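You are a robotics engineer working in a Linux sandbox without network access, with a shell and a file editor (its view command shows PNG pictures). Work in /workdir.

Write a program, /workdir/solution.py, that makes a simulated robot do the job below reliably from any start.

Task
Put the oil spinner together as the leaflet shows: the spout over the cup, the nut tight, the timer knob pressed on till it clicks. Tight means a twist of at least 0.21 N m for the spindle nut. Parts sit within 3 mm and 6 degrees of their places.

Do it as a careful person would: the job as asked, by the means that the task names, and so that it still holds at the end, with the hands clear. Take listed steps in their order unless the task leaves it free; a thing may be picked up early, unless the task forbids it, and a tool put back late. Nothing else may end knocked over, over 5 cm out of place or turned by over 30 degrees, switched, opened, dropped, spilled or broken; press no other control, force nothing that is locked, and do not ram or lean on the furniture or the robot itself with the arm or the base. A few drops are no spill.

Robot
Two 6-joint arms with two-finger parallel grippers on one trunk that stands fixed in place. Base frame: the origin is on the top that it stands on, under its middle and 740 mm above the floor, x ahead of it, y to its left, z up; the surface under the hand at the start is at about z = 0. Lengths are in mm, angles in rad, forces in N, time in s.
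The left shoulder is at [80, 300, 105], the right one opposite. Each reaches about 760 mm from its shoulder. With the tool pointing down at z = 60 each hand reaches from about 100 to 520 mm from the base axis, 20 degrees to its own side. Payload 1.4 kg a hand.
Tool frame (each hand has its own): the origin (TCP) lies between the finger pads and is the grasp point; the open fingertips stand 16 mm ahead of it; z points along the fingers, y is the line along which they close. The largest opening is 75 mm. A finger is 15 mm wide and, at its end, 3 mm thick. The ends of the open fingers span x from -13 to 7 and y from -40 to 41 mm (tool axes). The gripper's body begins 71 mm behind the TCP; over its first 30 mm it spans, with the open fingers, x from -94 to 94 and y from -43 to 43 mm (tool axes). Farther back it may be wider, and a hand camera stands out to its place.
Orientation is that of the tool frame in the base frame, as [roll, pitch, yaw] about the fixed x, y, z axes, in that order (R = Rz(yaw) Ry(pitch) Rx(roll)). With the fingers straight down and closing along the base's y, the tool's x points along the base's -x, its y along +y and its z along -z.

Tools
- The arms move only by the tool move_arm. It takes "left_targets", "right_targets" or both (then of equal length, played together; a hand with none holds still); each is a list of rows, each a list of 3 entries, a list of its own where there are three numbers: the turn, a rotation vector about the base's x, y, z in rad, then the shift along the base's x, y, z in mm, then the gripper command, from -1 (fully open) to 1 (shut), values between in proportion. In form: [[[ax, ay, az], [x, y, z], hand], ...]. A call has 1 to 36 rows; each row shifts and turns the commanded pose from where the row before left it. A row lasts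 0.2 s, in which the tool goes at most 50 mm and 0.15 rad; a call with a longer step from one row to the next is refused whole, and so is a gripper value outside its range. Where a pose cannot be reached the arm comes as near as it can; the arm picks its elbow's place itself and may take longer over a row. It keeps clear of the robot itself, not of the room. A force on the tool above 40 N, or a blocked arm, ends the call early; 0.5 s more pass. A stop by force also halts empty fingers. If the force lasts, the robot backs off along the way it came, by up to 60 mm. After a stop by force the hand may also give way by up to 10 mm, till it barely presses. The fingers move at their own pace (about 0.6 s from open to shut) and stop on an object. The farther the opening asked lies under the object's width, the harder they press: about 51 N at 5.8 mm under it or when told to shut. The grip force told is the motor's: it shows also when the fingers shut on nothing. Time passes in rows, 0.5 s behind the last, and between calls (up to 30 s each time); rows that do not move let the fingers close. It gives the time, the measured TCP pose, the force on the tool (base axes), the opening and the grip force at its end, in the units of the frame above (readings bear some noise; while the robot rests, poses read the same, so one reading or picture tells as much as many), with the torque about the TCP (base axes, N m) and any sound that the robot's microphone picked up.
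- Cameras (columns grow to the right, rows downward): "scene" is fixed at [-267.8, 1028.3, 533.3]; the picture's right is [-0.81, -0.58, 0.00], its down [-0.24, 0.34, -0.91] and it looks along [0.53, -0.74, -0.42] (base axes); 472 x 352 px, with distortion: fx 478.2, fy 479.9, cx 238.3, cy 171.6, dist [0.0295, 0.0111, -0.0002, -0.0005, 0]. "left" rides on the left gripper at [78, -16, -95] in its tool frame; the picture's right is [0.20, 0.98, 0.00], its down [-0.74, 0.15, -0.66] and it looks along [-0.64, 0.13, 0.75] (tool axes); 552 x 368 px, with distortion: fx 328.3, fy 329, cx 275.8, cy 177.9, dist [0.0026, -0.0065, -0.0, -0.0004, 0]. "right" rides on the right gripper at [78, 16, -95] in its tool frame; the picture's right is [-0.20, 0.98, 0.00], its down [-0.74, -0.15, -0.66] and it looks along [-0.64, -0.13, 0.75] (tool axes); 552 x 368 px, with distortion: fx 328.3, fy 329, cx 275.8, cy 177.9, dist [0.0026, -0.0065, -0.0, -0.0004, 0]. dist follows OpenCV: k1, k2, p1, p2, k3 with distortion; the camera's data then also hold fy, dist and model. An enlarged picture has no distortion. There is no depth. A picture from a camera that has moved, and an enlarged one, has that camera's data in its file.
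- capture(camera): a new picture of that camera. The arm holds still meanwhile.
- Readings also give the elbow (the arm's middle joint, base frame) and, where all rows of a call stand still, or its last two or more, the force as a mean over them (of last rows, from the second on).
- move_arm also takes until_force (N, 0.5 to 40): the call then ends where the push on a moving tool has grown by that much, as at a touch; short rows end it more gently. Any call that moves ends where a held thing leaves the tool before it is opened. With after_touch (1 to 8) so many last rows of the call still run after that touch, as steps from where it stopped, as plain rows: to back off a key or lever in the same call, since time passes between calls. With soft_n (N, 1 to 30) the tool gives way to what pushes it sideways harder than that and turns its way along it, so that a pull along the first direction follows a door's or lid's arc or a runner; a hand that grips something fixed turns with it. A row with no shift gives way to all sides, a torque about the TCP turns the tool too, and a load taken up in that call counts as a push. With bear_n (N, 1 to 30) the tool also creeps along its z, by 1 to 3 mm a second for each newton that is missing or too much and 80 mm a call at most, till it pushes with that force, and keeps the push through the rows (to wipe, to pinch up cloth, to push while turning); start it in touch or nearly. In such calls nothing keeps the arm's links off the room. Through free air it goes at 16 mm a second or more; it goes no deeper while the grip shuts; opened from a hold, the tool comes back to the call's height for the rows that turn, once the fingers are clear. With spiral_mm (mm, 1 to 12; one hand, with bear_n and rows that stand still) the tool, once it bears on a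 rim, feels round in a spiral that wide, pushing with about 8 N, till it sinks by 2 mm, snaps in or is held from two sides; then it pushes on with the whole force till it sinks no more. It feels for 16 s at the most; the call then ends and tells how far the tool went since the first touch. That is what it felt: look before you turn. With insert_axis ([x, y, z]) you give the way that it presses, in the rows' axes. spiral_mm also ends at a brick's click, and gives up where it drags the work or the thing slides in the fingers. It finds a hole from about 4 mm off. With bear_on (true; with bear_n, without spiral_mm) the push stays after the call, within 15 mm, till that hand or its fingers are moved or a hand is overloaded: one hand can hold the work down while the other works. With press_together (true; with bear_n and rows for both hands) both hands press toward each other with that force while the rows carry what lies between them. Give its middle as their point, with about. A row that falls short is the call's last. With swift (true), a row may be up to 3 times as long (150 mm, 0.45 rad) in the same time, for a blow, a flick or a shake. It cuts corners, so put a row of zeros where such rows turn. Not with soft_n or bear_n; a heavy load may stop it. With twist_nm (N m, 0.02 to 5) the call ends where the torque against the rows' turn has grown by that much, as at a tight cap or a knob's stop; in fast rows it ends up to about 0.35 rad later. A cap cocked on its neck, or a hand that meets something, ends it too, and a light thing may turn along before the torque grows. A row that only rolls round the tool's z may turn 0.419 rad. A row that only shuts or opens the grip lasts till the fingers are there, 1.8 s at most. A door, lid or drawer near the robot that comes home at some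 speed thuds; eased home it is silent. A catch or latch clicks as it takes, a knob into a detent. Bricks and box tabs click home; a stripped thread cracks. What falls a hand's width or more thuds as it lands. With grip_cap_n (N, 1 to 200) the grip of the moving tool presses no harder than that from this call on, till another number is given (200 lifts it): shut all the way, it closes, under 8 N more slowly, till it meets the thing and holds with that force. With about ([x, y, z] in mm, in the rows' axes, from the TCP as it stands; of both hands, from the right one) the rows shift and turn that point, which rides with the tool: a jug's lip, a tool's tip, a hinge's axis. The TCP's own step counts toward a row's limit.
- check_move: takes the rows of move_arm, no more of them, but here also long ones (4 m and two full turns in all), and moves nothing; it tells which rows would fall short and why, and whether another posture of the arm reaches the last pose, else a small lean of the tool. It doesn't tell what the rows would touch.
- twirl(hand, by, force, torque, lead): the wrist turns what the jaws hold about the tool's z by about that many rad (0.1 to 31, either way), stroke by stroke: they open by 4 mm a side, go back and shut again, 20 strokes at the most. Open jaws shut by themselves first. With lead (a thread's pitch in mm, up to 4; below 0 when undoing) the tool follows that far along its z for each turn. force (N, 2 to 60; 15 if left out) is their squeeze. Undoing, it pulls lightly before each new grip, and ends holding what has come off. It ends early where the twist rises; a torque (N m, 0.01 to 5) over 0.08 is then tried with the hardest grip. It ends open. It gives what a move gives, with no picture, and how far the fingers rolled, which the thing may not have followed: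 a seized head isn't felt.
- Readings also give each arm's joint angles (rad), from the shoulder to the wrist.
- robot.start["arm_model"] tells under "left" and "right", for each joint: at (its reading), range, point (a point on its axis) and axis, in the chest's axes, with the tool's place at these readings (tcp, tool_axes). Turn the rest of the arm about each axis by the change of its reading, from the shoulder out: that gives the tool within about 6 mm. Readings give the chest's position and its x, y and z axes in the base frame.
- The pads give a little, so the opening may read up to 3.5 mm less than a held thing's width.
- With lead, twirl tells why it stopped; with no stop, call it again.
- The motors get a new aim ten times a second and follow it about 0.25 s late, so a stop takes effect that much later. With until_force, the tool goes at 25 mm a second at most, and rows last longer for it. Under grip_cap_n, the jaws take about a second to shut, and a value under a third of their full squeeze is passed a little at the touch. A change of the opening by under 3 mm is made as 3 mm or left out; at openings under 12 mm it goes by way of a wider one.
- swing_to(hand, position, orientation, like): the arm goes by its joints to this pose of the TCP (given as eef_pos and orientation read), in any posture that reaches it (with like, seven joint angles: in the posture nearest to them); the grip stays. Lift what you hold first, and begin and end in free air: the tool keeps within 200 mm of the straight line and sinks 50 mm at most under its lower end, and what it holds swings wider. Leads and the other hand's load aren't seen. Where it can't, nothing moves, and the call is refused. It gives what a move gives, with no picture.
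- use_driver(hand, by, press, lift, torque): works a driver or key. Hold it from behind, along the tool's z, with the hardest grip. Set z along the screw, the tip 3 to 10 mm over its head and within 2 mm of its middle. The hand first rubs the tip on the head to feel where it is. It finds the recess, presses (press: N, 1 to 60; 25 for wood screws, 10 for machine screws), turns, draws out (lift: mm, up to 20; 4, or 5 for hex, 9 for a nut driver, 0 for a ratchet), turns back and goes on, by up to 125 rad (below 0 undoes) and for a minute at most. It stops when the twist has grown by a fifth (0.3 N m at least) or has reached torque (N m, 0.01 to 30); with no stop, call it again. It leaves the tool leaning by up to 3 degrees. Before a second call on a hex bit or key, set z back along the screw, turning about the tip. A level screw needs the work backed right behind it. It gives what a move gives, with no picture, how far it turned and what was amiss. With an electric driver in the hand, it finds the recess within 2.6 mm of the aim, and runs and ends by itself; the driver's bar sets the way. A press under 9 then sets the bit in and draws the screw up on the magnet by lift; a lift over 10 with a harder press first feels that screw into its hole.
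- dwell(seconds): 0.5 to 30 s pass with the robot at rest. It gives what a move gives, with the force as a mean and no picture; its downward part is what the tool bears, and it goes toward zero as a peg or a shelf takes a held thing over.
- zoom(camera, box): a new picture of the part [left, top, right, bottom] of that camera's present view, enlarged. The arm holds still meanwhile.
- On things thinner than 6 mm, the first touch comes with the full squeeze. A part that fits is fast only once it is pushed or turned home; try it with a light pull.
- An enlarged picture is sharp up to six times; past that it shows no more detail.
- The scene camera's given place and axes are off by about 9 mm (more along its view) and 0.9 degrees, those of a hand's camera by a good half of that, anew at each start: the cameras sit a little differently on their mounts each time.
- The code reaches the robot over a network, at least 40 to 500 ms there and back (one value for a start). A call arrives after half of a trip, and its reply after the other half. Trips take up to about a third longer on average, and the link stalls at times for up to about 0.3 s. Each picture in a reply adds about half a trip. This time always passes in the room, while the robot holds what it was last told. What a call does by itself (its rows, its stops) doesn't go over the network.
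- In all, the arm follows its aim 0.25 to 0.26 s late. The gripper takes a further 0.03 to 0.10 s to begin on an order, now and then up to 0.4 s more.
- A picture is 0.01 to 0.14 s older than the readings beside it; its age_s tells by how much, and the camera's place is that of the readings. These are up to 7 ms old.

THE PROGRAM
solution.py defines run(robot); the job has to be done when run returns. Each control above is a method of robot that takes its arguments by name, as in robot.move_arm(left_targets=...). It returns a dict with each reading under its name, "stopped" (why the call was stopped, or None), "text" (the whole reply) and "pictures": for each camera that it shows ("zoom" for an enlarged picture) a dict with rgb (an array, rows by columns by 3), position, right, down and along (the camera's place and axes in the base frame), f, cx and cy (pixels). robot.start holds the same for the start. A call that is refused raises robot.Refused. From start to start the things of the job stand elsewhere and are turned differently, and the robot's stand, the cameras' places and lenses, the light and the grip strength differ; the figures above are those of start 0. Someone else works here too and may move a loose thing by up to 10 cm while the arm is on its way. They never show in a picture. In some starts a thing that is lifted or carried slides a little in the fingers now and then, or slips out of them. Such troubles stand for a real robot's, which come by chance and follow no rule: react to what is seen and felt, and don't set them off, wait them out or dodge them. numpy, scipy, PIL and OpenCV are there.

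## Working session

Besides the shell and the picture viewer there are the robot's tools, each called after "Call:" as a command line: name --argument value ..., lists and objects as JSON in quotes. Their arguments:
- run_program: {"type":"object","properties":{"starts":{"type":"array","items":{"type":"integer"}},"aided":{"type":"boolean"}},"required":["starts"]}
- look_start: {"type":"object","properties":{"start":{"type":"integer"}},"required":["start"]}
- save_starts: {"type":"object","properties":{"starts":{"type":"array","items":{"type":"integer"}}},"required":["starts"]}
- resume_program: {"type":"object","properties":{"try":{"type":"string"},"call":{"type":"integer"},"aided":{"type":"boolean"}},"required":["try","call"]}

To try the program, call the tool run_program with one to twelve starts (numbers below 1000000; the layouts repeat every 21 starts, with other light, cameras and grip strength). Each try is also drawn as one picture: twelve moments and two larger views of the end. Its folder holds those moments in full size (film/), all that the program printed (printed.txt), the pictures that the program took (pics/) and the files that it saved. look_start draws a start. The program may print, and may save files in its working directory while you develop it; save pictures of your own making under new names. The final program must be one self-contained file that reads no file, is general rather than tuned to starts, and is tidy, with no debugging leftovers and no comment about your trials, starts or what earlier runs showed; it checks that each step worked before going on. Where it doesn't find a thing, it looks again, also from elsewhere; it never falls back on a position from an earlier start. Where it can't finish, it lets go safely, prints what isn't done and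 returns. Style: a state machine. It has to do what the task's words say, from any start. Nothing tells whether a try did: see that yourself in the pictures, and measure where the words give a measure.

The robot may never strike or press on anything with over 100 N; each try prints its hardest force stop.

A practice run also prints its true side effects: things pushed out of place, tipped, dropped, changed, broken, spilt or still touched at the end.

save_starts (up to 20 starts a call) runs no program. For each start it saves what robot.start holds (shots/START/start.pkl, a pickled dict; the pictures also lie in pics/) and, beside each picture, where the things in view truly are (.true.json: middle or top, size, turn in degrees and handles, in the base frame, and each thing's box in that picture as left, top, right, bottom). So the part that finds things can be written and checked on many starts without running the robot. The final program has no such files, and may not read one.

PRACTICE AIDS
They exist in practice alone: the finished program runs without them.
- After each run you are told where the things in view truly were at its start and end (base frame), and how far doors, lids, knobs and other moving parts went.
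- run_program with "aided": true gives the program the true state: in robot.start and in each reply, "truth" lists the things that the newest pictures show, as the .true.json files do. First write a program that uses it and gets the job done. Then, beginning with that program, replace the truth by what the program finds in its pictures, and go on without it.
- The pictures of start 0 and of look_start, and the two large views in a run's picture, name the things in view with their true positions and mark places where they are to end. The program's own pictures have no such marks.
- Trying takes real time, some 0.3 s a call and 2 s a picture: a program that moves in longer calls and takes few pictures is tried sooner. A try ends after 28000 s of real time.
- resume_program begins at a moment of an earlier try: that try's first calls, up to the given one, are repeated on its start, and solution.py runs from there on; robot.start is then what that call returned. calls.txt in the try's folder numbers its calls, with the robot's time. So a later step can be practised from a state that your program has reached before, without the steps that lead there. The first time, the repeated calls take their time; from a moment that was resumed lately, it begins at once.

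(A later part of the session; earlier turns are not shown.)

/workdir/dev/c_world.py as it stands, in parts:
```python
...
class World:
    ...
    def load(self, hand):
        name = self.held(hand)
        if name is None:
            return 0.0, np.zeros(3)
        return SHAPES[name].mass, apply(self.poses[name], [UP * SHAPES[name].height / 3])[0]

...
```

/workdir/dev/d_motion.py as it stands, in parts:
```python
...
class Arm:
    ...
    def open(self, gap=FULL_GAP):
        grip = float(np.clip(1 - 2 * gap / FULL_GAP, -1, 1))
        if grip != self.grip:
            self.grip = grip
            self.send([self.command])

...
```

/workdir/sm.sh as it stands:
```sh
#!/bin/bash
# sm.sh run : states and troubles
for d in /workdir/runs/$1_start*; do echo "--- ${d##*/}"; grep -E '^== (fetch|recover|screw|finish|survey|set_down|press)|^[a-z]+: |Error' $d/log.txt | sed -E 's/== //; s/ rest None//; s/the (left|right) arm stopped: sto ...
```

```bash
cd /workdir; cat dev/e_eyes.py
```

```text
# ---------------------------------------------------------------- looking

LYING_TILT = {"base": 0.15, "cup": 2, "drum": 0.7, "seal": 8, "hub": 9, "basket": 3.5, "nut": 3, "lid": 3, "knob": 9}
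GOOD_FIT = 0.46
# For a part to count as found: its least candidate score, its least number of edge points, and the least share of
# them that must show on each of its first pieces. Parts that others could be mistaken for come first.
PROOF = {"base": (0.15, 70, (0.33, 0.33)), "drum": (0.3, 80, (0.6, 0.6)), "basket": (0.3, 80, (0.62, 0.62)),
         "lid": (0.35, 60, (0.6, 0, 0.45)), "hub": (0.4, 26, (0.5, 0.3)), "cup": (0.5, 50, (0.5, 0.55)),
         "seal": (0.7, 24, (0.65,)), "nut": (0.35, 22, (0.35, 0, 0.25)), "knob": (0.45, 28, (0.47, 0.55))}


def lying_doubt(name, shift):
    return spread([shift, shift, 0.2 if name == "base" else 4.5], [LYING_TILT[name]] * 2 + [15])


def ring_kernel(inner, outer):
    y, x = np.mgrid[-int(outer) - 1:int(outer) + 2, -int(outer) - 1:int(outer) + 2]
    radius = np.hypot(x, y)
    ring = ramp(radius, inner - 1, inner) * ramp(radius, outer + 1, outer)
    return (ring / ring.sum()).astype(np.float32), np.arctan2(y, x)


def smear(image, kernel):
    return cv2.filter2D(image.astype(np.float32), -1, kernel.astype(np.float32), borderType=cv2.BORDER_CONSTANT)


class Eyes:
    """Takes pictures with the hand cameras, finds parts in them and updates the world."""

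    def __init__(self, robot, world, arms, rng):
        self.robot, self.world, self.arms, self.rng = robot, world, arms, rng
        self.spout_found = False
        self.blank = {hand: Picture(hand, robot.start["pictures"][hand]) for hand in HANDS}

    def capture(self, hand):
        return Picture(hand, self.robot.capture(camera=hand)["pictures"][hand])

    def zoom(self, hand, points, border=12.0):
        """A picture enlarged round some points of the base frame."""
        whole = self.blank[hand]
        seen = apply(inverse(self.world.camera(hand)), points)
        pixels = np.clip(whole.project(seen), 0, whole.size)
        low, high = pixels.min(0), pixels.max(0)
        scale = whole.focal[0] / max(seen[:, 2].mean(), 60)
        share = np.clip(((high - low + 2 * border * scale) / whole.size).max(), max(0.18, scale / 3.5), 1)
        if share > 0.9:
            return self.capture(hand)
        corner = np.clip((low + high - share * whole.size) / 2, 0, (1 - share) * whole.size)
        box = [int(value) for value in (*corner, *(corner + share * whole.size))]
        return Picture(hand, self.robot.zoom(camera=hand, box=box)["pictures"]["zoom"])

    def visibility(self, hand, name, solids=None):
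        """A test of which points of a part, at some pose in the camera, can be seen."""
        camera = self.world.camera(hand)

        def visible(points, pose):
            own = behind_solids(inverse(pose)[:3, 3], points, solids or SHAPES[name].opaque)
            return ~own & ~self.world.hidden(camera[None, :3, 3], apply(camera @ pose, points), [name])
        return visible

    def open_image(self, picture, pixels):
        """Which pixels the camera's own gripper leaves free."""
        mount = self.world.mount(picture.hand)
        rays = np.concatenate([(pixels - picture.centre) / picture.focal, np.ones(pixels.shape[:-1] + (1,))], -1)
        return picture.contains(pixels) & ~behind_gripper(mount[:3, 3], apply(mount, 500 * rays.reshape(-1, 3)),
                                                          self.world.gap[picture.hand], 1.5).reshape(pixels.shape[:-1])

    def calibrate_mount(self, picture):
        """Finds the camera's place on the gripper from the open fingertips."""
        guess, covariance = self.world.expect(picture.hand, picture.hand)
        fit = fit_model(picture, guess, covariance, FINGERTIPS, lambda points, _: np.ones(len(points), bool), self.rng)
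        if fit and min(fit.share(0), fit.share(1)) > 0.5:
            self.world.update(picture.hand, picture.hand, fit)

    def track(self, picture, name):
        """Fits a part near where it is believed to be; the fit if it is a good one, else None."""
        world, pieces, visible = self.world, SHAPES[name].pieces, self.visibility(picture.hand, name)
        guess, covariance = world.expect(picture.hand, name)
        lying = world.carrier[name] is None and not (name == "base" and world.sure(name))
        fit = fit_model(picture, guess, covariance * 1.5, pieces, visible, self.rng, 0.3 if lying else 0.65)
        if not fit or fit.lines.count < 16:
            return None
        for angle in (6, 14):
            if world.carrier[name] in HANDS and (fit.quality < 0.58 or fit.surprise > 24):
                slide = world.about_pads(name, spread([6, 2, 6], [4, angle, 4]))
                slid = fit_model(picture, guess, covariance + slide, pieces, visible, self.rng, 0.5)
                if slid and slid.lines.count >= 38 and slid.quality > max(0.6, fit.quality + 0.15 * (fit.surprise <= 24) - 0.02):
                    world.loosen(name, slide)
                    fit = slid
        if fit.quality < GOOD_FIT or fit.surprise > 24:
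            if world.carrier[name] is None and fit.lines.count >= 1.3 * PROOF[name][1]:
                world.evidence[name] *= 0.7 if world.sure(name) and fit.quality > 0.25 else 0.3
            return None
        world.update(picture.hand, name, fit)
        world.evidence[name] = min(world.evidence[name] + fit.quality * min(fit.lines.count / PROOF[name][1], 1), 2.5)
        return fit

    def track_all(self, picture):
        """Tracks the known parts, the spinner and what is on it first; gives the names of those that were seen."""
        names = sorted(self.world.poses, key=lambda name: (
            name != "base", self.world.carrier[name] != "base", -SHAPES[name].radius))
        fits = {name: self.track(picture, name) for name in names}
        seen = {name for name, fit in fits.items() if fit}
        return seen | {"spout"} if "drum" in seen and self.track_spout(picture) else seen

    def look(self, hand, points=None, border=12.0):
        """Takes a picture, enlarged round the points if they are given, and tracks the parts in it."""
        return self.track_all(self.capture(hand) if points is None else self.zoom(hand, points, border))

    def skin(self, name):
        return apply(self.world.pose(name), SHAPES[name].skin)

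    def candidates(self, picture, name, count=3):
        """Places, with scores, where the picture laid onto the plane of a part's top shows its circle and colour."""
        shape, back = SHAPES[name], inverse(self.world.camera(picture.hand))
        cell = 2.5 if shape.radius > 50 else 1.5
        xs, ys = np.arange(-60, 700, cell), np.arange(-560, 560, cell) + inverse(back)[1, 3]
        grid = np.stack([*np.meshgrid(xs, ys), np.full((len(ys), len(xs)), shape.height + 5.0)], -1)
        seen = apply(back, grid.reshape(-1, 3)).reshape(grid.shape)
        pixels = picture.project(seen)
        coarse = np.stack(np.meshgrid(np.arange(0, picture.size[0], 4), np.arange(0, picture.size[1], 4)), -1)
        free = cv2.erode(self.open_image(picture, coarse.astype(float)).astype(np.float32), np.ones((3, 3)))
        valid = (picture.sample(pixels / 4, free) > 0.5) & (seen[..., 2] > 40) & (np.linalg.norm(seen, axis=-1) < 640)
        flat = picture.sample(pixels)
        root_image = cv2.GaussianBlur(np.sqrt(flat + 0.01), (0, 0), 0.7)
        dx, dy = cv2.Sobel(root_image, -1, 1, 0) / 8, cv2.Sobel(root_image, -1, 0, 1) / 8
        weight = valid / ((dx * dx + dy * dy).sum(-1) + 0.012 ** 2)
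        radius = shape.radius / cell
        ring, angle = ring_kernel(radius * 0.97 - 0.3, radius * 1.03 + 0.3)
        cover = smear(valid, ring)
        roundness = (smear(weight * (dx * dx - dy * dy).sum(-1), ring * np.cos(2 * angle))
                     + smear(weight * 2 * (dx * dy).sum(-1), ring * np.sin(2 * angle))) / np.maximum(cover, 0.7)
        match = colour_match(flat, shape.colour) * valid
        if name in ("base", "cup"):
            foot = picture.project(seen - 0.8 * shape.height * back[:3, 2])
            match *= np.maximum(colour_match(picture.sample(foot), shape.colour), picture.sample(foot / 4, free) < 0.5)
        disc = ring_kernel(radius * 0.35, radius * 0.8)[0]
        inside = smear(match, disc) / np.maximum(smear(valid, disc), 0.5)
        score = np.maximum(roundness, 0) * inside
        if shape.colour != "steel":
            around = ring_kernel(radius * 1.2, radius * 1.7)[0]
            score += 0.4 * inside * np.maximum(inside - smear(match, around) / np.maximum(smear(valid, around), 0.1), 0)
        score *= (cover > 0.4) & (grid[..., 0] > 10) & (grid[..., 0] < 650) & (abs(grid[..., 1]) < 760)
        for other in self.world.poses:
            if name not in (other, "base") and self.world.carrier[other] is None and self.world.evidence[other] > 0.4:
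                for x, y, taken, *_ in SHAPES[other].solids:
                    middle = apply(self.world.pose(other), [[x, y, 0]])[0]
                    score *= np.linalg.norm(grid[..., :2] - middle[:2], axis=-1) > 0.8 * (taken + shape.radius) - 10
        rows, columns = np.nonzero((score == maximum_filter(score, int(1.5 * radius) | 1)) & (score > 0.06))
        order = np.argsort(-score[rows, columns])[:count]
        return [(score[rows[k], columns[k]], grid[rows[k], columns[k]] - shape.height * UP) for k in order]

    def timer_yaw(self, picture, place):
        """The side of the spinner's base on which its blue timer box stands."""
        yaws = np.arange(0, 2 * PI, 5 * DEG)
        box = block(np.linspace(105, 140, 4), np.linspace(-24, 24, 5), (20, 53))
        points = apply(inverse(self.world.camera(picture.hand)) @ frame(place, turn(2, yaws)), box)
        pixels = picture.project(points)
        body = picture.project(apply(inverse(self.world.camera(picture.hand)) @ frame(place), lathe((98, 0), (98, 90))))
        mask = np.ones(picture.rgb.shape[:2], np.float32)
        cv2.fillConvexPoly(mask, cv2.convexHull(body.astype(np.int32)), 0)
        usable = picture.sample(pixels, mask) * self.open_image(picture, pixels)
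        blue = (usable * (colour_match(picture.sample(pixels), "blue") - 0.35)).mean(1)
        return yaws[blue.argmax()], blue.max()

    def fit_new(self, picture, name, pose):
        camera = self.world.camera(picture.hand)
        guess = inverse(camera) @ shifted(pose, -5 * UP * (name == "base"))
        ray = -inverse(guess)[:3, 3]
        doubt = lying_doubt(name, 2.5 + SHAPES[name].radius / 25)
        covariance = np.diag(np.hypot(doubt, spread(0, 2.5 if name == "base" else 0.7)) ** 2)
        covariance[:3, :3] += np.outer(ray, ray) * (0.05 if name == "base" else 0.015) ** 2
        return fit_model(picture, guess, covariance, SHAPES[name].pieces, self.visibility(picture.hand, name), self.rng)

    def adopt(self, picture, name, fit):
        pose = self.world.camera(picture.hand) @ fit.pose
        upright = frame([*pose[:2, 3], 0 if name == "base" else 4], turn(2, yaw_of(pose)))
        self.world.put(name, upright, lying_doubt(name, 40))
        self.spout_found &= name != "drum"
        self.world.update(picture.hand, name, fit)

    def spot(self, picture, names):
        """Looks for parts anywhere in a picture; gives (name, score, place) for what deserves another look."""
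        hints = []
        for name in (name for name in PROOF if name in names):
            least, count, shares = PROOF[name]
            for score, place in self.candidates(picture, name):
                yaw, blue = self.timer_yaw(picture, place) if name == "base" else (0, 1)
                fit = self.fit_new(picture, name, frame(place, turn(2, yaw))) if score > least and blue > 0.03 else None
                evidence = min(fit.quality * np.sqrt(score), 0.8) if fit else 0
                if (evidence > self.world.evidence[name] and fit.surprise < 17 and fit.lines.count >= count
                        and all(fit.share(index) >= share for index, share in enumerate(shares))):
                    self.adopt(picture, name, fit)
                    self.world.evidence[name] = evidence
                    hints.append((name, 2.0, self.world.position(name)))
                    break
                if score > 0.6 * least and (name == "base" or fit and fit.quality > 0.45):
                    hints.append((name, score, place))
        return hints

    def spot_loaded_base(self, picture):
        """Looks all round its last place for a spinner that has been moved with the drum on it."""
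        world = self.world
        before, pose, evidence, found = world.snapshot(), world.pose("base"), dict(world.evidence), []
        for shift in block(range(-90, 91, 45), range(-90, 91, 45), [0]):
            world.put("base", shifted(pose, shift), lying_doubt("base", 18))
            fits = [self.track(picture, name) for name in ("base", "drum")]
            if all(fits):
                found.append((sum(fit.weight.sum() for fit in fits), world.snapshot()))
            world.restore(before)
            world.evidence = dict(evidence)
        support, best = max(found, key=lambda pair: pair[0], default=(0, None))
        if support > 90:
            world.restore(best)
            world.evidence["base"] = 0.7

    def spout_turns(self, picture, pose, span):
        """The turns of a drum, within some span either way, at which the picture shows something like its spout."""
        yaws = np.arange(-span, span, 0.75 * DEG)
        along = apply(frame(rot=turn(2, yaws)), block(np.linspace(99, 124, 8), [0], [9]))
        axis = apply(pose, along)
        across = np.cross(axis[:, -1:] - axis[:, :1], axis)
        across /= np.linalg.norm(across, axis=-1, keepdims=True)
        colours = [np.sqrt(picture.sample(picture.project(axis + offset * across)) + 0.01) for offset in (-8, -4, 4, 8)]
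        sides = [np.linalg.norm(np.median(colours[a] - colours[b], axis=1), axis=-1) for a, b in ((0, 1), (3, 2))]
        visible = self.visibility(picture.hand, "drum", SHAPES["drum"].solids[:1])
        free = visible(along.reshape(-1, 3), pose).reshape(-1, 8) & picture.contains(picture.project(axis), 10)
        score = np.sqrt(sides[0] * sides[1]) * (free.mean(1) > 0.7)
        peaks = np.nonzero((score == maximum_filter1d(score, 15, mode="wrap")) & (score > 0.04))[0]
        return yaws[peaks[np.argsort(-score[peaks])[:4]]]

    def track_spout(self, picture):
        """Fits the spout of a drum that has just been tracked; tells whether it was seen."""
        world, visible = self.world, self.visibility(picture.hand, "drum")
        pose, covariance = world.expect(picture.hand, "drum")

        def fit_spout(yaw, doubt):
            fit = fit_model(picture, pose @ frame(rot=turn(2, yaw)), doubt, [SPOUT], visible, self.rng)
            return (fit.quality * min(fit.lines.count / 18, 1) * (fit.surprise < 16) if fit else 0.0), fit

        quality, fit = fit_spout(0.0, 1.5 * covariance) if self.spout_found else (0.0, None)
        if quality < 0.58 and (fit or not self.spout_found):
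            turned = [fit_spout(yaw, np.diag(spread(0.4, [0.1, 0.1, 1]) ** 2))
                      for yaw in self.spout_turns(picture, pose, 25 * DEG if self.spout_found else PI)]
            best, other = max(turned, key=lambda pair: pair[0], default=(0.0, None))
            if best > max(quality + 0.12, 0.53):
                world.spin("drum", yaw_of(inverse(pose) @ other.pose), 4 * DEG)
                quality, fit, self.spout_found = best, other, True
        if quality > 0.44:
            world.update(picture.hand, "drum", fit)
        return quality > 0.44

    def view(self, hand, targets, distances, slopes, worth=None, spotlight=False, apart=None, margin=22.0):
        """Moves a camera to where it sees most of some points; gives which it sees, or None.

        slopes is the range of the view's angle below the level. With spotlight each try aims at
        one of the points, not at their middle. apart is a direction that the view should not share.
        """
        world, arm, rng, count = self.world, self.arms[hand], self.rng, 30000
        worth = np.ones(len(targets)) if worth is None else worth
        aims = targets[rng.choice(len(targets), count, p=worth / worth.sum())] if spotlight else targets.mean(0)
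        slope, distance = rng.uniform(*slopes, count) * DEG, rng.uniform(*distances, count)
        sight = turn(2, rng.uniform(-PI, PI, count)) @ turn(1, PI / 2 + slope)
        rot = sight @ turn(2, rng.uniform(-PI, PI, count)) @ turn(0, -rng.uniform(0, 0.3, count))
        cameras = frame(aims - distance[:, None] * sight[..., 2], rot)
        tools = cameras @ inverse(world.mount(hand))
        joints = arm.solve(tools)
        floor = world.unexplored
        keep = np.nonzero((joint_room(joints) > 0.1) & (np.minimum(tools, cameras)[:, 2, 3] > floor + margin + 12))[0][:900]
        if not len(keep):
            return None
        cameras, joints = cameras[keep], joints[keep]
        points = apply(inverse(cameras), targets)
        sees = self.open_image(self.blank[hand], self.blank[hand].project(points) * 1.06 - 0.06 * self.blank[hand].centre)
        sees &= (points[..., 2] > 60) & (np.linalg.norm(points, axis=-1) < 1.35 * distances[1])
        sees &= ~world.hidden(cameras[:, None, :3, 3], targets[None], hands=[OTHER[hand]])
        score = (sees * worth).sum(1) / worth.sum()
        score = score / max(score.max(), 1e-6) - 0.04 * np.linalg.norm(joints - arm.joints, axis=1)
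        if apart is not None:
            score -= 0.6 * (sight[keep, :, 2] @ apart) ** 2
        order = [k for k in np.argsort(-score) if sees[k].any()][:300]
        attempts = 0
        for first in range(0, len(order), 50):
            batch = np.array(order[first:first + 50])
            for k in batch[world.clearance(hand, joints[batch], held=arm.held(), floor=floor) > margin]:
                attempts += 1
                if arm.travel(joints[k]):
                    return sees[k]
                if attempts > 3:
                    return None
        return None

    def search(self, names, cells, worth, pictures):
        """Looks over the table, the likelier cells first, until each of some parts has been seen twice."""
        world, hand, hinted = self.world, None, []
        for _ in range(pictures):
            missing = [name for name in names if not self.world.sure(name)]
            if not missing:
                break
            split = world.position("base")[1] / 2 if "base" in world.poses else 0.0
            weights = worth @ [name in missing for name in SHAPES]
            shares = {side: weights * (0.02 + ramp(SIDE[side] * (cells[:, 1] - split), -90, 60)) + 1e-9 for side in HANDS}
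            free = [side for side in HANDS if not world.held(side)]
            last, hand = hand, max(free, key=lambda side: shares[side].sum() * (2.2 if side == hand else 1))
            if hand != last and len(free) == 2:
                self.arms[OTHER[hand]].park()
            few = np.argsort(-shares[hand])[:160]
            far = (350, 500) if "base" in missing else (250, 400)
            loaded = "base" in missing and world.carrier.get("drum") == "base"
            sees = self.view(hand, cells[few], far, (30, 60) if loaded else (45, 90), shares[hand][few], spotlight=True)
            if sees is None:
                worth[few[:40]] *= 0.5
                continue
            worth[few[sees]] *= 0.12
            picture = self.capture(hand)
            self.calibrate_mount(picture)
            if "base" not in self.track_all(picture) and loaded:
                self.spot_loaded_base(picture)
                continue
            for name, score, place in self.spot(picture, [name for name in missing if not self.world.sure(name)]):
                if score >= 2 or not any(other == name and np.linalg.norm(place - seen) < 45 for other, seen in hinted):
                    hinted.append((name, place))
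                    shape = SHAPES[name]
                    ring = place + lathe((shape.footprint + 22, shape.height + 5), (shape.footprint + 22, 10), steps=6)
                    cells = np.vstack([cells, ring])
                    worth = np.vstack([worth, np.outer(np.full(len(ring), score), [other == name for other in SHAPES])])
        return all(self.world.sure(name) for name in names)

    def find(self, names, pictures):
        """Searches the whole table; round the spinner and near a part's last known place first."""
        world = self.world
        cells = block(np.arange(50, 580, 35), np.arange(-700, 701, 35), [45 if "base" in names else 15])
        worth = np.zeros((len(cells), len(SHAPES)))
        for index, name in enumerate(SHAPES):
            if name == "base":
                worth[:, index] = np.exp(-0.5 * ((cells[:, :2] - [320, 0]) ** 2 / np.array([110, 190]) ** 2).sum(1))
            elif "base" in world.poses:
                away = np.linalg.norm((cells - world.position("base"))[:, :2] * [0.6, 1], axis=1)
                worth[:, index] = np.exp(-0.5 * ((away - 320) / 150) ** 2) * (away > 100) * 0.25
            if name in world.poses:
                near = np.linalg.norm((cells - world.position(name))[:, :2], axis=1)
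                worth[:, index] = 0.1 * worth[:, index] + np.exp(-0.5 * (near / 70) ** 2)
        return self.search(names, cells, worth * [name in names for name in SHAPES], pictures)

    def find_spout(self):
        """Looks round the drum's foot until its spout has been seen."""
        world, worth = self.world, np.ones(36)
        for _ in range(7):
            if self.spout_found:
                break
            middle = world.position("drum")
            points = middle + lathe((108, 10), steps=36)
            hand = HANDS[int(worth @ points[:, 1] / worth.sum() + self.rng.normal(0, 60) < 110)]
            self.arms[OTHER[hand]].park()
            sees = self.view(hand, points, (230, 380), (22, 70), worth, spotlight=True)
            if sees is not None:
                worth[sees] *= 0.1
                self.look(hand, np.vstack([self.skin("drum"), points[sees]]), 20)
        return self.spout_found
```

```bash
cd /workdir; ls runs | tail -12; ./sm.sh 018; for s in 8 5 10 1; do echo "--- $s"; grep -E "^turn|^stroke|STOP" runs/018_start$s/log.txt | tail -28 | cut -c1-230; done
```

```text
016_start0
016_start15
016_start18
016_start2
017_start0
017_start17
017_start3
017_start8
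018_start1
018_start10
018_start5
018_start8
--- 018_start1
survey base #16 t36 | cup #43 t114 left/10 m22 | knob #80 t178 left/10 m8 rest [351.1  52.2  60. ] | knob: the left arm stopped: out of reach | knob #87 t193 left/10 m8 rest [351.   52.1  60. ] | knob: the left arm stopped: out of reach | knob #96 t214 left/10 m8 rest [350.8  51.5  60. ] | knob: the left arm stopped: out of reach | knob #102 t230 left/10 m8 rest [350.9  51.3  60. ] | set_down knob #113 t248 | drum #134 t289 left/50 m22 | drum: it does not sit right | drum #287 t497 left/50 m22 | seal #337 t592 left/30 m11 | hub #373 t655 left/30 m12 | basket #405 t714 left/35 m9 | nut #442 t779 left/35 m13 | screw nut #469 t818 | 
--- 018_start10
survey base #21 t61 | cup #68 t200 right/50 m11 | drum #99 t258 left/55 m14 | drum: it cannot be seated as it is held | set_down drum #112 t280 | drum #125 t304 left/55 m14 | drum: it is no longer where it lay | drum #149 t344 left/55 m9 | drum: it cannot be seated as it is held | set_down drum #164 t370 | drum #176 t394 left/55 m9 | drum: it cannot be seated as it is held | set_down drum #191 t419 | drum #203 t441 left/55 m9 | drum: it cannot be seated as it is held | drum: the left arm cannot reach there | drum: the left arm cannot reach there | drum: the left arm cannot reach there | drum: the left arm cannot reach there | finish drum #216 t461 | set_down drum #216 t461 | 
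--- 018_start5
base: it is not to be seen | survey base #38 t79 | cup #57 t133 left/35 m22 | knob #90 t186 left/-20 m2 rest [495.6  56.3  60.2] | set_down knob #100 t198 | drum #121 t232 left/45 m20 rest [430.5 350.8   5. ] | set_down drum #131 t246 | drum #145 t271 left/50 m22 | drum: it is no longer where it lay | drum #157 t296 left/50 m17 | seal #203 t360 left/30 m11 | hub #237 t412 left/25 m10 | basket #268 t463 left/45 m9 | nut #310 t529 left/30 m14 | screw nut #352 t583 | nut:  the held thing left the tool | screw nut #448 t852 | nut:  the held thing left the tool | screw nut #460 t874 | nut:  the held thing left the tool | screw nut #491 t955 | nut:  the held thing left the tool | screw nut #505 t987 | 
--- 018_start8
survey base #26 t60 | cup #44 t119 left/40 m17 | knob #81 t177 left/5 m8 rest [379.6  42.5  60. ] | set_down knob #92 t197 | drum #116 t242 left/50 m22 | seal: it is no longer where it lay | seal #172 t367 left/25 m10 | hub #221 t458 left/-0 m11 rest [405. -50.   4.] | set_down hub #232 t473 | hub #246 t503 left/25 m12 | basket #277 t558 left/35 m9 | nut #314 t626 left/30 m14 | screw nut #341 t669 | nut:  the held thing left the tool | screw nut #434 t915 | nut:  the held thing left the tool | screw nut #445 t936 | 
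--- 8
turn 11 13.0 [ 0.2 -0.4  1.5] F[-1.7  0.7 -0.5] T[ 6. 15.  9.] [ 1.7  0.5 -0.5  0.6  0.2  0.7] ([370.0, 174.0, 221.0], 172.0, 0)
turn 12 13.0 [ 0.3 -0.4  1.1] F[-2.   0.3  0.6] T[ 3. 19.  8.] [ 1.   2.1 -1.2  1.3  0.5  1.3] ([370.0, 174.0, 221.0], 54.0, 0)
turn 13 13.0 [ 0.3 -0.4  0.6] F[-1.8 -0.2 -1.4] T[ 3. 16.  6.] [0.9 1.9 0.9 0.9 0.1 1.1] ([370.0, 174.0, 220.0], -67.0, 0)
turn 14 13.0 [ 0.3 -0.4  0.2] F[-1.4  1.   0.3] T[ 5. 16.  8.] [ 1.   1.6  0.1  0.6 -0.   0.8] ([370.0, 174.0, 220.0], 173.0, 0)
turn 15 15.0 [ 0.3 -0.4  0. ] F[-1.2  0.2  0.7] T[ 9. 10.  4.] [ 1.2  1.   0.4  0.7 -0.   1.1] ([370.0, 174.0, 219.0], 53.0, 0)
turn 16 17.0 [ 0.3 -0.4 -0.8] F[-2.1  0.7 -0.9] T[ 9. 15.  7.] [ 1.   1.  -1.9  1.   0.5  1. ] ([370.0, 174.0, 219.0], -66.0, 0)
turn 17 19.0 [ 0.3 -0.4 -0.8] F[-1.9 -1.9 -1.6] T[ 1.  9. 16.] [ 1.9 -3.3 -2.   0.1  0.2  0.3] ([370.0, 174.0, 219.0], -165.0, 0)
  #432 move_arm STOP stopped in row 17 (left hand): the held thing left the tool; the commanded pose is now the measured one ['stopped in row 17 (left hand): the held thing left the tool; the commanded pose is now the measured one
stroke left 45.0 35.999999999999986 -84.0
  #443 move_arm STOP stopped in row 14 (left hand): the held thing left the tool; the commanded pose is now the measured one ['stopped in row 14 (left hand): the held thing left the tool; the commanded pose is now the measured one
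stroke left 45.0 35.999999999999986 -84.0
turn 0 13.0 [ 0.1  0.  -1.5] F[-1.1 -3.2 -2.6] T[ 4. 10. 18.] [ 2.4 -7.3  0.6 -1.7  0.4  0.1] ([370.0, 174.0, 219.0], -179.0, 0)
turn 1 15.0 [ 0.1  0.  -1.5] F[-0.4 -2.1 -0.5] T[ 2.  4. 13.] [ 2.1 -3.9 -1.  -0.7  0.5  0.2] ([370.0, 174.0, 219.0], 178.0, 0)
turn 2 17.0 [ 0.1  0.  -1.5] F[-0.7 -1.9 -1.7] T[ 3.  4. 20.] [ 2.2 -3.5  0.3 -0.7  0.4  0.6] ([370.0, 174.0, 219.0], 174.0, 0)
turn 3 19.0 [ 0.1  0.  -1.5] F[-1.9 -2.2 -2.9] T[ 6. -5. 24.] [ 1.7 -3.6 -0.3 -0.5  0.4  0.4] ([370.0, 174.0, 219.0], 170.0, 0)
turn 4 21.0 [ 0.1 -0.  -1.5] F[-1.6 -1.5 -2.5] T[ 2. 11. 11.] [ 2.1 -4.5  0.  -0.8  0.6  0.5] ([370.0, 174.0, 219.0], 161.0, 0)
turn 5 23.0 [ 0.1 -0.  -1.5] F[-0.1 -1.1 -0.8] T[-1. 10. 18.] [ 1.6 -2.4  0.9 -0.1  0.3  0.8] ([370.0, 174.0, 219.0], 157.0, 0)
turn 6 25.0 [ 0.1 -0.  -1.5] F[-0.4 -1.8 -1.4] T[ 6.  7. 30.] [ 1.9 -2.4  0.  -0.6  0.6  0.9] ([370.0, 174.0, 218.0], 152.0, 0)
turn 7 27.0 [ 0.1 -0.  -1.5] F[-0.8 -1.9 -1.5] T[12.  4. 28.] [ 2.  -3.  -0.7 -0.1  0.9  1.1] ([370.0, 174.0, 218.0], 146.0, 0)
turn 8 29.0 [ 0.2 -0.  -1.6] F[-0.6 -0.8 -1.3] T[ 3. 18. 18.] [ 2.  -4.3  0.5 -0.9  1.   0.9] ([370.0, 174.0, 218.0], 140.0, 0)
turn 9 31.0 [ 0.2 -0.  -1.6] F[-1.3 -1.2 -1.4] T[ 0. 11. 10.] [ 1.9 -4.9  0.3 -0.9  0.4  0.3] ([370.0, 174.0, 218.0], 134.0, 0)
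turn 10 33.0 [ 0.2 -0.  -1.6] F[-1.4 -0.6 -1.6] T[ 6.  4. 22.] [ 1.5 -0.8  0.1  0.1  0.7  1.1] ([370.0, 174.0, 218.0], 129.0, 0)
turn 11 35.0 [ 0.2 -0.  -1.6] F[-1.  -2.5 -1.8] T[ 6. 12. 28.] [ 1.7 -2.4  0.7 -0.6  0.6  1.1] ([370.0, 174.0, 218.0], 123.0, 0)
turn 12 37.0 [ 0.3 -0.1 -1.7] F[-2.3 -1.7 -0.9] T[13.  3. 34.] [ 1.8 -2.3  0.9 -0.2  0.7  1.3] ([370.0, 174.0, 218.0], 118.0, 0)
turn 13 39.0 [ 0.3 -0.1 -1.7] F[-0.6 -2.4 -0.5] T[ 8. 21. 36.] [ 1.7 -1.8  1.  -0.5  0.8  1.6] ([370.0, 174.0, 218.0], 113.0, 0)
turn 14 41.0 [ 0.3 -0.1 -1.7] F[-1.4 -0.6 -1.3] T[-4. -4. 16.] [ 1.6 -1.2  0.1 -0.2  0.5  0.6] ([370.0, 174.0, 218.0], 105.0, 0)
turn 15 43.0 [ 0.3 -0.1 -1.7] F[-1.2 -1.6 -1.5] T[ 7. 11. 26.] [ 1.7 -0.5 -0.5  0.4  0.8  1. ] ([370.0, 174.0, 218.0], 98.0, 0)
turn 16 45.0 [ 0.4 -0.1 -1.9] F[-2.1 -0.7 -0.7] T[ 6.  1. 37.] [ 1.4 -0.4  0.1  0.2  0.8  1.6] ([370.0, 174.0, 218.0], 96.0, 0)
--- 5
turn 11 13.0 [ 0.3 -0.1  0.8] F[-0.7  0.7 -0.1] T[15. 16. 10.] [ 1.   1.7 -0.3  0.5  0.4  0.9] ([362.0, 67.0, 221.0], 126.0, 0)
turn 12 13.0 [ 0.4 -0.   1.9] F[-3.   0.7  0.9] T[ 8. 13.  7.] [ 0.5  2.2 -2.2  0.9  0.5  1. ] ([362.0, 67.0, 221.0], 12.0, 0)
turn 13 13.0 [ 0.4 -0.   1.4] F[-2.   0.5  0.6] T[ 8. 13.  6.] [ 1.   2.2 -1.1  0.8  0.5  1. ] ([362.0, 67.0, 220.0], -105.0, 0)
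turn 14 13.0 [ 0.4 -0.   0.9] F[-2.1  0.2 -0.5] T[7. 9. 8.] [ 0.9  1.7 -1.3  0.6  0.   1.1] ([362.0, 67.0, 220.0], 147.0, 0)
turn 15 13.0 [ 0.4 -0.   0.5] F[-1.9  0.2  0. ] T[ 7. 14.  6.] [ 0.7  1.8 -0.5  0.4  0.5  1.1] ([362.0, 67.0, 219.0], 34.0, 0)
turn 16 13.0 [ 0.4 -0.3  0.6] F[-1.5  0.3 -0.4] T[12. 16. 10.] [ 0.7  3.1 -1.6  0.8  0.8  1.3] ([362.0, 67.0, 219.0], -82.0, 0)
turn 17 13.0 [ 0.4 -0.3  0.2] F[-1.8 -0.1 -0.5] T[11. 18. 10.] [ 1.   2.4 -0.3  0.2  0.3  1.4] ([362.0, 67.0, 219.0], 165.0, 0)
turn 18 15.0 [ 0.4 -0.3  0. ] F[-1.4 -1.7  0.2] T[ 3. 11. -1.] [ 0.1 -3.9 -0.4 -1.  -0.1  0.1] ([362.0, 67.0, 219.0], 150.0, 0)
turn 19 17.0 [ 0.4 -0.3  0. ] F[-1.7 -1.4  0.3] T[ 5. 11.  5.] [ 0.6 -2.8 -0.7 -0.8  0.2  0.4] ([362.0, 67.0, 219.0], 146.0, 0)
  #446 move_arm STOP stopped in row 16 (left hand): the held thing left the tool; the commanded pose is now the measured one ['stopped in row 16 (left hand): the held thing left the tool; the commanded pose is now the measured one
stroke left 55.0 23.999999999999996 -102.0
  #457 move_arm STOP stopped in row 19 (left hand): the held thing left the tool; the commanded pose is now the measured one ['stopped in row 19 (left hand): the held thing left the tool; the commanded pose is now the measured one
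stroke left 55.0 23.999999999999996 -102.0
turn 0 13.0 [ 0.1 -0.6 -1.6] F[-2.4 -2.5  0.6] T[ 4. -2. 14.] [ 0.1 -4.7 -1.8 -1.   0.5 -0. ] ([362.0, 67.0, 219.0], 136.0, 0)
turn 1 15.0 [ 0.1 -0.6 -1.6] F[-1.6 -3.4  0.2] T[ 6. 10. 17.] [-0.2 -5.4 -1.3 -0.9  0.8  0.1] ([362.0, 67.0, 219.0], 131.0, 0)
turn 2 17.0 [ 0.1 -0.6 -1.6] F[-2.3 -0.5  0.1] T[10. 10. 19.] [ 1.  -0.3 -0.8 -0.2  0.4  0.7] ([362.0, 67.0, 219.0], 125.0, 0)
turn 3 19.0 [ 0.1 -0.6 -1.6] F[-1.2 -1.2 -1. ] T[ 1. 13.  5.] [ 0.  -4.   0.3 -0.6  0.4  0.4] ([362.0, 67.0, 219.0], 120.0, 0)
turn 4 21.0 [ 0.2 -0.8 -1. ] F[-1.9 -1.6 -0.9] T[ 4. 14.  9.] [ 0.2 -5.  -1.8 -0.7  1.2  0.3] ([362.0, 67.0, 219.0], 115.0, 0)
  #489 move_arm STOP stopped in row 13 (left hand): the held thing left the tool; the commanded pose is now the measured one ['stopped in row 13 (left hand): the held thing left the tool; the commanded pose is now the measured one
stroke left 55.0 23.999999999999996 -102.0
turn 0 13.0 [ 0.2 -0.6 -1.7] F[-1.3 -1.5 -0.5] T[ 6. 15.  8.] [-0.4 -5.6 -1.3 -1.   0.7 -0.1] ([362.0, 67.0, 218.0], 109.0, 0)
  #503 move_arm STOP stopped in row 18 (left hand): the held thing left the tool; the commanded pose is now the measured one ['stopped in row 18 (left hand): the held thing left the tool; the commanded pose is now the measured one
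stroke left 55.0 23.999999999999996 -102.0
turn 0 13.0 [ 0.2 -0.5 -1.8] F[-4.3 -1.8 -0.9] T[-4. -6. 25.] [-0.1 -7.5 -2.  -1.   1.1  0.1] ([362.0, 67.0, 218.0], 103.0, 0)
turn 1 15.0 [ 0.2 -0.5 -1.8] F[-2.  -2.7  0.1] T[ 7.  9. 24.] [-0.  -6.3 -1.3 -0.7  0.9  0. ] ([362.0, 67.0, 218.0], 99.0, 0)
turn 2 17.0 [ 0.2 -0.5 -1.8] F[-2.2 -1.5  0.6] T[ 3.  7. 19.] [-0.1 -5.9 -0.8 -0.6  1.   0. ] ([362.0, 67.0, 218.0], 95.0, 0)
turn 3 19.0 [ 0.2 -0.5 -1.8] F[-2.1 -2.2  0.4] T[ 8. 13. 19.] [ 0.  -4.6 -0.9 -0.4  0.8  0.1] ([362.0, 67.0, 218.0], 92.0, 0)
turn 4 21.0 [ 0.2 -0.5 -1.4] F[-1.6 -1.1 -0.1] T[ 4.  6. 12.] [ 0.1 -3.6 -0.7 -0.5  0.8  0.2] ([362.0, 67.0, 218.0], 89.0, 0)
--- 10
--- 1
turn 0 13.0 [0.3 0.2 5.4] F[-2.3 -0.3 -0.3] T[ 2. 17.  6.] [1.4 0.3 0.2 0.  1.  0.6] ([342.0, 186.0, 226.0], 153.0, 0)
turn 1 13.0 [0.3 0.2 5. ] F[-0.4 -1.   0.6] T[ 3. 25.  9.] [ 1.5  0.  -0.5  0.1  1.   0.9] ([342.0, 186.0, 225.0], 42.0, 0)
turn 2 13.0 [0.3 0.2 4.6] F[-0.7  0.  -0.8] T[ 1. 15.  7.] [ 1.5  0.1 -0.6 -0.1  1.   0.5] ([342.0, 186.0, 225.0], -64.0, 0)
turn 3 13.0 [0.3 0.2 4.2] F[-0.3 -0.5 -0.3] T[ 1. 16.  8.] [ 1.3  0.4 -0.4  0.2  0.8  0.8] ([342.0, 186.0, 224.0], -177.0, 0)
turn 4 13.0 [0.2 0.2 4.1] F[-1.8  0.4 -0.4] T[-2. 19. 10.] [ 0.9  0.8 -0.4  0.1  1.   1.3] ([342.0, 186.0, 224.0], 73.0, 0)
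turn 5 13.0 [0.2 0.2 3.6] F[-0.5 -1.5 -0.8] T[-1. 13.  5.] [ 1.7 -0.8 -0.4 -0.2  0.8  0.4] ([342.0, 186.0, 224.0], -34.0, 0)
turn 6 13.0 [0.2 0.2 3.2] F[ 0.7 -1.7 -1.2] T[ 4. 16.  9.] [ 1.3  0.9 -0.8 -0.1  1.1  0.5] ([342.0, 186.0, 223.0], -148.0, 0)
turn 7 13.0 [0.2 0.2 2.8] F[-0.1 -0.9 -1.4] T[ 2. 17.  5.] [ 1.4  0.3 -0.4 -0.   1.2  0.8] ([342.0, 186.0, 223.0], 101.0, 0)
turn 8 13.0 [0.2 0.3 2.7] F[-0.4  0.8 -1. ] T[2. 7. 7.] [ 1.4  0.2 -1.   0.1  0.9  0.4] ([342.0, 186.0, 223.0], -9.0, 0)
turn 9 13.0 [0.2 0.3 2.3] F[-0.8 -1.4 -0.2] T[ 3. 13.  7.] [ 1.4  0.9 -0.1  0.   1.2  0.6] ([342.0, 186.0, 222.0], -121.0, 0)
turn 10 13.0 [0.2 0.3 1.9] F[-0.2  0.9 -0.2] T[ 1. 14.  8.] [1.2 0.7 0.3 0.1 1.2 0.9] ([342.0, 186.0, 222.0], 127.0, 0)
turn 11 13.0 [0.2 0.3 1.5] F[-1.   1.  -0.2] T[ 1. 12.  2.] [ 1.3 -0.1  1.1  0.1  1.2  0.9] ([342.0, 186.0, 221.0], 17.0, 0)
turn 12 13.0 [0.1 0.2 1. ] F[-0.6 -0.7 -0.8] T[ 2. 12.  5.] [ 1.3 -0.3 -0.2 -0.2  1.2  0.7] ([342.0, 186.0, 221.0], -92.0, 0)
turn 13 13.0 [0.1 0.2 0.6] F[-1.2  0.7 -0.3] T[ 2. 19.  5.] [ 1.2 -0.1 -0.6  0.2  1.4  0.8] ([342.0, 186.0, 221.0], 160.0, 0)
turn 14 13.0 [0.1 0.2 0.1] F[-1.6 -0.1 -0.1] T[ 1. 11.  4.] [ 1.7 -0.4 -0.8 -0.   1.1  0.8] ([342.0, 186.0, 220.0], 55.0, 0)
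turn 15 15.0 [ 0.1  0.2 -0. ] F[-0.9 -0.7 -0.8] T[7. 9. 9.] [ 1.4  0.  -0.1  0.2  1.5  0.8] ([342.0, 186.0, 220.0], -56.0, 0)
turn 16 17.0 [0.1 0.3 0.6] F[-1.6 -0.1 -0.5] T[ 2. 11.  8.] [ 1.5 -0.5 -1.2  0.3  1.2  0.6] ([342.0, 186.0, 219.0], -162.0, 0)
turn 17 17.0 [0.1 0.3 0.2] F[-0.7  0.1 -1.1] T[ 9. 15.  3.] [ 1.3 -0.1 -0.9  0.1  1.4  0.7] ([342.0, 186.0, 219.0], 90.0, 0)
turn 18 19.0 [0.1 0.3 0. ] F[-0.3 -1.   0.4] T[ 7. 13.  8.] [ 2.1 -2.  -1.5 -0.2  1.6  0.2] ([342.0, 186.0, 219.0], -4.0, 0)
turn 19 21.0 [0.1 0.3 0. ] F[-0.7 -2.4  0.7] T[ 8.  8. 15.] [ 2.7 -5.2 -1.5 -0.9  1.7  0.3] ([342.0, 186.0, 219.0], -76.0, 0)
turn 20 23.0 [ 0.3  0.3 -1.6] F[-2.8 -1.8 -0.4] T[ 6. -5. 36.] [ 2.3 -4.1  0.5 -0.9  1.3  0.9] ([342.0, 186.0, 219.0], -88.0, 0)
turn 21 25.0 [ 0.3  0.3 -1.6] F[-0.2 -2.4 -1. ] T[10. 10. 27.] [ 2.5 -3.7 -3.9 -0.5  1.6  0.5] ([342.0, 186.0, 219.0], -94.0, 0)
turn 22 27.0 [ 0.3  0.3 -1.6] F[-0.7 -1.4 -0.5] T[ 8. 14. 25.] [ 2.  -1.7 -2.7  0.2  1.7  1.4] ([342.0, 186.0, 218.0], -106.0, 0)
turn 23 29.0 [ 0.3  0.3 -1.6] F[-1.1 -1.3 -0.8] T[ 3. 12. 22.] [ 2.4 -3.8 -0.4 -0.6  0.8  0.8] ([342.0, 186.0, 218.0], -113.0, 0)
turn 24 31.0 [ 0.2  0.2 -1.8] F[-4.6  7.8  2.3] T[ 4.  1. -7.] [-3.9 15.7 -2.4  4.2  1.   2.6] ([342.0, 186.0, 218.0], -124.0, 0)
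turn 25 33.0 [ 0.2  0.2 -1.8] F[ 0.5 -3.2  0.1] T[ 1. 16. 18.] [ 2.8 -5.7 -3.3 -0.5  0.9  0.3] ([342.0, 186.0, 218.0], -131.0, 0)
turn 26 35.0 [ 0.2  0.2 -1.8] F[-1.6 -2.9 -0.4] T[ 5.  6. 24.] [ 2.6 -5.  -2.6 -0.6  0.8  0.6] ([342.0, 186.0, 218.0], -133.0, 0)
turn 27 37.0 [ 0.2  0.2 -1.8] F[-0.8 -1.1 -0.2] T[ 3.  7. 24.] [ 2.  -3.1 -0.7 -0.1  0.7  1.1] ([342.0, 186.0, 218.0], -133.0, 0)
```

```bash
cd /workdir; cat dev/st.py dev/ed.py lg.sh
```

```text
import sys,pickle,glob,re,time; sys.path.insert(0,'/workdir'); import solution as S; import numpy as np
from solution import *
class Dummy:
    class Refused(Exception): pass
    def __init__(s,start): s.start=start
def load(pat):
    f=sorted(glob.glob(f'/workdir/runs/{pat}.pkl'))[0]; d=pickle.load(open(f,'rb')); job=Job(Dummy(d['start']))
    vars(job.world).update(d['world']);vars(job.eyes).update(d['eyes']);vars(job).update(d['job']);job.plan=d['plan'] and Plan(**d['plan'])
    for h,a in job.arms.items(): vars(a).update(d['arms'][h])
    return job
def sub(f,a,b,n=1):
    s=open(f).read(); assert s.count(a)>=1,(f,a)
    if n==1: assert s.count(a)==1,(f,a,s.count(a))
    open(f,'w').write(s.replace(a,b))
def method(f,name,new):
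    """replace a method (4-space def) by new text"""
    import re
    s=open(f).read(); m=re.search(r'^    def '+name+r'\(.*?(?=^    (?:def |@|# ----)|^\S|\Z)',s,re.S|re.M); assert m,name
    tail=m.group(0)[len(m.group(0).rstrip('\n')):]
    open(f,'w').write(s[:m.start()]+new.strip('\n')+tail+s[m.end():])
#!/bin/bash
# lg.sh run [from-pattern] : condensed log
f=$(ls -d /workdir/runs/$1)/log.txt
if [ -n "$2" ]; then sed -n "/$2/,/${3:-^real}/p" $f; else cat $f; fi | { if [ -z "$V" ]; then grep -v -E '^  #[0-9]+[lr] [a-z]+ q[0-9. sn/-]+ +(err.*)?$|^  mount|^  settle|^gap'; else cat; fi; } | cut -c1-${W:-170}
```

```bash
cd /workdir; for s in 8 5 10 1; do grep -h "^real" runs/018_start$s/log.txt; done; ls runs/018_start8 | grep -v -E '^o[0-9]|^st0' ; cat runs/018_start8/printed.txt | tail -20; sed -n 395,412p runs/018_start8/calls.txt | cut -c1-200; nproc; python3 - <<'E'
import pickle
d=pickle.load(open('/workdir/runs/018_start8/log.pkl','rb'))
for i in (350,432,433,445,-3):
    n,k,r=d['log'][i]; print(i,n,{a:b for a,b in k.items() if 'targets' not in a}); print(r['text'][:900])
for i in range(340,len(d['log']),20):
    for j in range(i,min(i+20,len(d['log']))):
        t=d['log'][j][2].get('truth')
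        if t:
            print(j,[(x['name'].split()[-1],x['yaw']) for x in t if x['name'].split()[-1] in('base','nut','basket','drum','hub')]);break
E
```

```text
real 1900s (robot 1807) cpu 93 calls 523 pics 158
real 1900s (robot 1829) cpu 67 calls 533 pics 157
real 512s (robot 459) cpu 52 calls 227 pics 71
real 1900s (robot 1806) cpu 93 calls 601 pics 224
calls.txt
film
film.png
log.pkl
log.txt
pics
printed.txt
solution.py
           ~~~~~~~~~~~~^^
    nap()
    ~~~^^
       ~~~~~~~~~~~~~^^^^^^^^^^^^^^^^^^^^
  File "solution.py", line 2289, in _alarm
    def _alarm(*a): raise Watchdog()
                    ^^^^^^^^^^^^^^^^
<run_path>.Watchdog
real 1900s (robot 1807) cpu 93 calls 523 pics 158
left to do ['nut', 'lid', 'knob'] {'seal': 1, 'nut': 2}
395 815.5 s move_arm
396 817.6 s move_arm
397 821.9 s move_arm
398 823.0 s move_arm
399 827.2 s move_arm
400 827.4 s capture
401 828.8 s move_arm
402 830.8 s move_arm
403 835.1 s move_arm
404 836.2 s move_arm
405 840.5 s move_arm
406 841.5 s move_arm
407 844.0 s move_arm
408 848.5 s move_arm
409 849.6 s move_arm
410 854.0 s move_arm
411 855.1 s move_arm
412 857.2 s move_arm
2
350 move_arm {}
time: 689.1
left_eef_pos: [372.8, 177.0, 249.6]
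left_orientation: [2.95, 0.805, 1.477]
left_contact_force: [-2.7, 0.8, -0.7]
left_ft_torque: [0.02, -0.01, 0.09]
left_finger_gap: 31.1
left_gripper_force: 12.7
left_joint angles: [0.115, 0.065, 0.0, 1.353, 1.431, 0.791, -1.346]
left_elbow: [97.1, 295.9, 367.9]
right_eef_pos: [229.5, -370.0, 421.1]
right_orientation: [3.112, 1.26, 2.716]
right_contact_force: [1.4, 0.5, -2.1]
right_ft_torque: [-0.02, -0.06, -0.01]
right_finger_gap: 75.0
right_gripper_force: 0.1
right_joint angles: [-0.391, -0.677, 0.0, 1.382, 1.175, 1.574, 0.01]
right_elbow: [-74.1, -245.2, 310.9]
left joints allow a turn about the tool's z of: [0.524, -3.665]
chest position: [-0.0, -0.1, 105.0]
chest axes: [[1.0, 0.0, 0.0], [0.0, 1.0, 0.0], [0.0, 0.0, 1.0]]
432 move_arm {}
time: 911.9
left_eef_pos: [374.3, 157.3, 254.1]
left_orientation: [2.89, 0.876, 1.389]
left_contact_force: [-0.5, -0.4, 0.7]
left_ft_torque: [-0.02, -0.02, 0.0]
left_finger_gap: 0.0
left_gripper_force: 39.8
left_joint angles: [0.141, 0.054, 0.0, 1.382, 1.367, 0.717, -1.339]
left_elbow: [93.9, 295.2, 369.0]
right_eef_pos: [227.7, -367.4, 422.1]
right_orientation: [3.103, 1.262, 2.716]
right_contact_force: [-0.3, -0.9, 0.0]
right_ft_torque: [0.01, -0.02, 0.02]
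right_finger_gap: 75.0
right_gripper_force: 0.0
right_joint angles: [-0.384, -0.679, 0.0, 1.375, 1.183, 1.573, 0.012]
right_elbow: [-75.0, -245.1, 310.1]
left joints allow a turn about the tool's z of: [0.698, -3.665]
chest position: [-0.0, -0.1, 105.0]
chest axes: [[1.0, 0.0, 0.0], [0.0, 1.0, 0.0], [0.0, 0.0, 1.0]]
stopped in row 17 (left hand): the held thing left the tool; the commanded pose is now the measured one
433 move_arm {}
time: 913.0
left_eef_pos: [374.2, 157.1, 254.0]
left_orientation: [2.89, 0.876, 1.389]
left_contact_force: [-0.6, -1.8, -1.4]
left_mean force: [-0.6, -0.25, -0.87]
left_ft_torque: [0.0, 0.01, 0.0]
left_finger_gap: 19.9
left_gripper_force: 0.0
left_joint angles: [0.141, 0.054, 0.0, 1.382, 1.367, 0.717, -1.339]
left_elbow: [93.9, 295.2, 369.0]
right_eef_pos: [227.7, -367.4, 422.1]
right_orientation: [3.103, 1.262, 2.716]
right_contact_force: [-0.1, -1.4, -0.8]
right_mean force: [-0.27, -0.27, 0.09]
right_ft_torque: [0.03, -0.01, 0.04]
right_finger_gap: 75.0
right_gripper_force: 0.0
right_joint angles: [-0.384, -0.679, 0.0, 1.375, 1.183, 1.573, 0.012]
right_elbow: [-75.0, -245.1, 310.1]
left joints allow a turn about the tool's z of: [0.698, -3.665]
chest position: [-0.0, -0.1, 105.0]
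chest axes: [[1.0, 0.0, 0.0], [0.0, 1.0, 0.0], [0.0, 0.0, 1.0]]
445 move_arm {}
time: 936.3
left_eef_pos: [348.9, 213.2, 253.2]
left_orientation: [3.039, 0.733, 1.91]
left_contact_force: [-1.1, -0.7, -1.9]
left_ft_torque: [0.03, -0.02, 0.04]
left_finger_gap: 19.9
left_gripper_force: 0.0
left_joint angles: [0.077, -0.131, 0.0, 1.511, 1.304, 0.969, -0.97]
left_elbow: [44.9, 301.0, 367.0]
right_eef_pos: [227.8, -367.2, 422.1]
right_orientation: [3.103, 1.262, 2.717]
right_contact_force: [-0.6, -0.9, -0.6]
right_ft_torque: [0.02, -0.02, 0.06]
right_finger_gap: 75.0
right_gripper_force: 0.0
right_joint angles: [-0.384, -0.679, 0.0, 1.375, 1.183, 1.573, 0.012]
right_elbow: [-75.0, -245.1, 310.1]
left joints allow a turn about the tool's z of: [1.047, -3.316]
chest position: [-0.0, -0.1, 105.0]
chest axes: [[1.0, 0.0, 0.0], [0.0, 1.0, 0.0], [0.0, 0.0, 1.0]]
-3 move_arm {}
time: 1139.0
left_eef_pos: [373.8, 173.3, 243.2]
left_orientation: [2.972, 0.815, 1.504]
left_contact_force: [-2.1, -0.7, -0.7]
left_ft_torque: [0.06, 0.01, 0.37]
left_finger_gap: 30.9
left_gripper_force: 40.8
left_joint angles: [0.122, 0.063, 0.0, 1.384, 1.396, 0.785, -1.318]
left_elbow: [96.1, 295.0, 368.9]
right_eef_pos: [227.9, -367.1, 422.2]
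right_orientation: [3.101, 1.262, 2.716]
right_contact_force: [0.4, -0.3, 0.3]
right_ft_torque: [0.01, 0.05, 0.0]
right_finger_gap: 75.0
right_gripper_force: 0.0
right_joint angles: [-0.379, -0.679, 0.0, 1.374, 1.183, 1.576, 0.014]
right_elbow: [-74.9, -246.0, 311.0]
left joints allow a turn about the tool's z of: [0.524, -3.665]
chest position: [-0.0, -0.1, 105.0]
chest axes: [[1.0, 0.0, 0.0], [0.0, 1.0, 0.0], [0.0, 0.0, 1.0]]
340 [('base', -90.0), ('drum', -90.0), ('basket', 76.0), ('hub', -143.0), ('nut', 160.0)]
360 [('base', -90.0), ('drum', -90.0), ('basket', 76.0), ('hub', -143.0), ('nut', 170.0)]
380 [('base', -90.0), ('drum', -90.0), ('basket', 76.0), ('hub', -143.0), ('nut', -67.0)]
400 [('base', -90.0), ('drum', -90.0), ('basket', 76.0), ('hub', -143.0), ('nut', 173.0)]
420 [('base', -90.0), ('drum', -90.0), ('basket', 76.0), ('hub', -143.0), ('nut', 54.0)]
440 [('base', -90.0), ('drum', -90.0), ('basket', 76.0), ('hub', -143.0), ('nut', -174.0)]
460 [('base', -90.0), ('drum', -90.0), ('basket', 75.0), ('hub', -143.0), ('nut', 178.0)]
480 [('base', -90.0), ('drum', -90.0), ('basket', 75.0), ('hub', -144.0), ('nut', 152.0)]
500 [('base', -90.0), ('drum', -90.0), ('basket', 75.0), ('hub', -144.0), ('nut', 123.0)]
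520 [('base', -90.0), ('drum', -90.0), ('basket', 74.0), ('hub', -144.0), ('nut', 98.0)]
```

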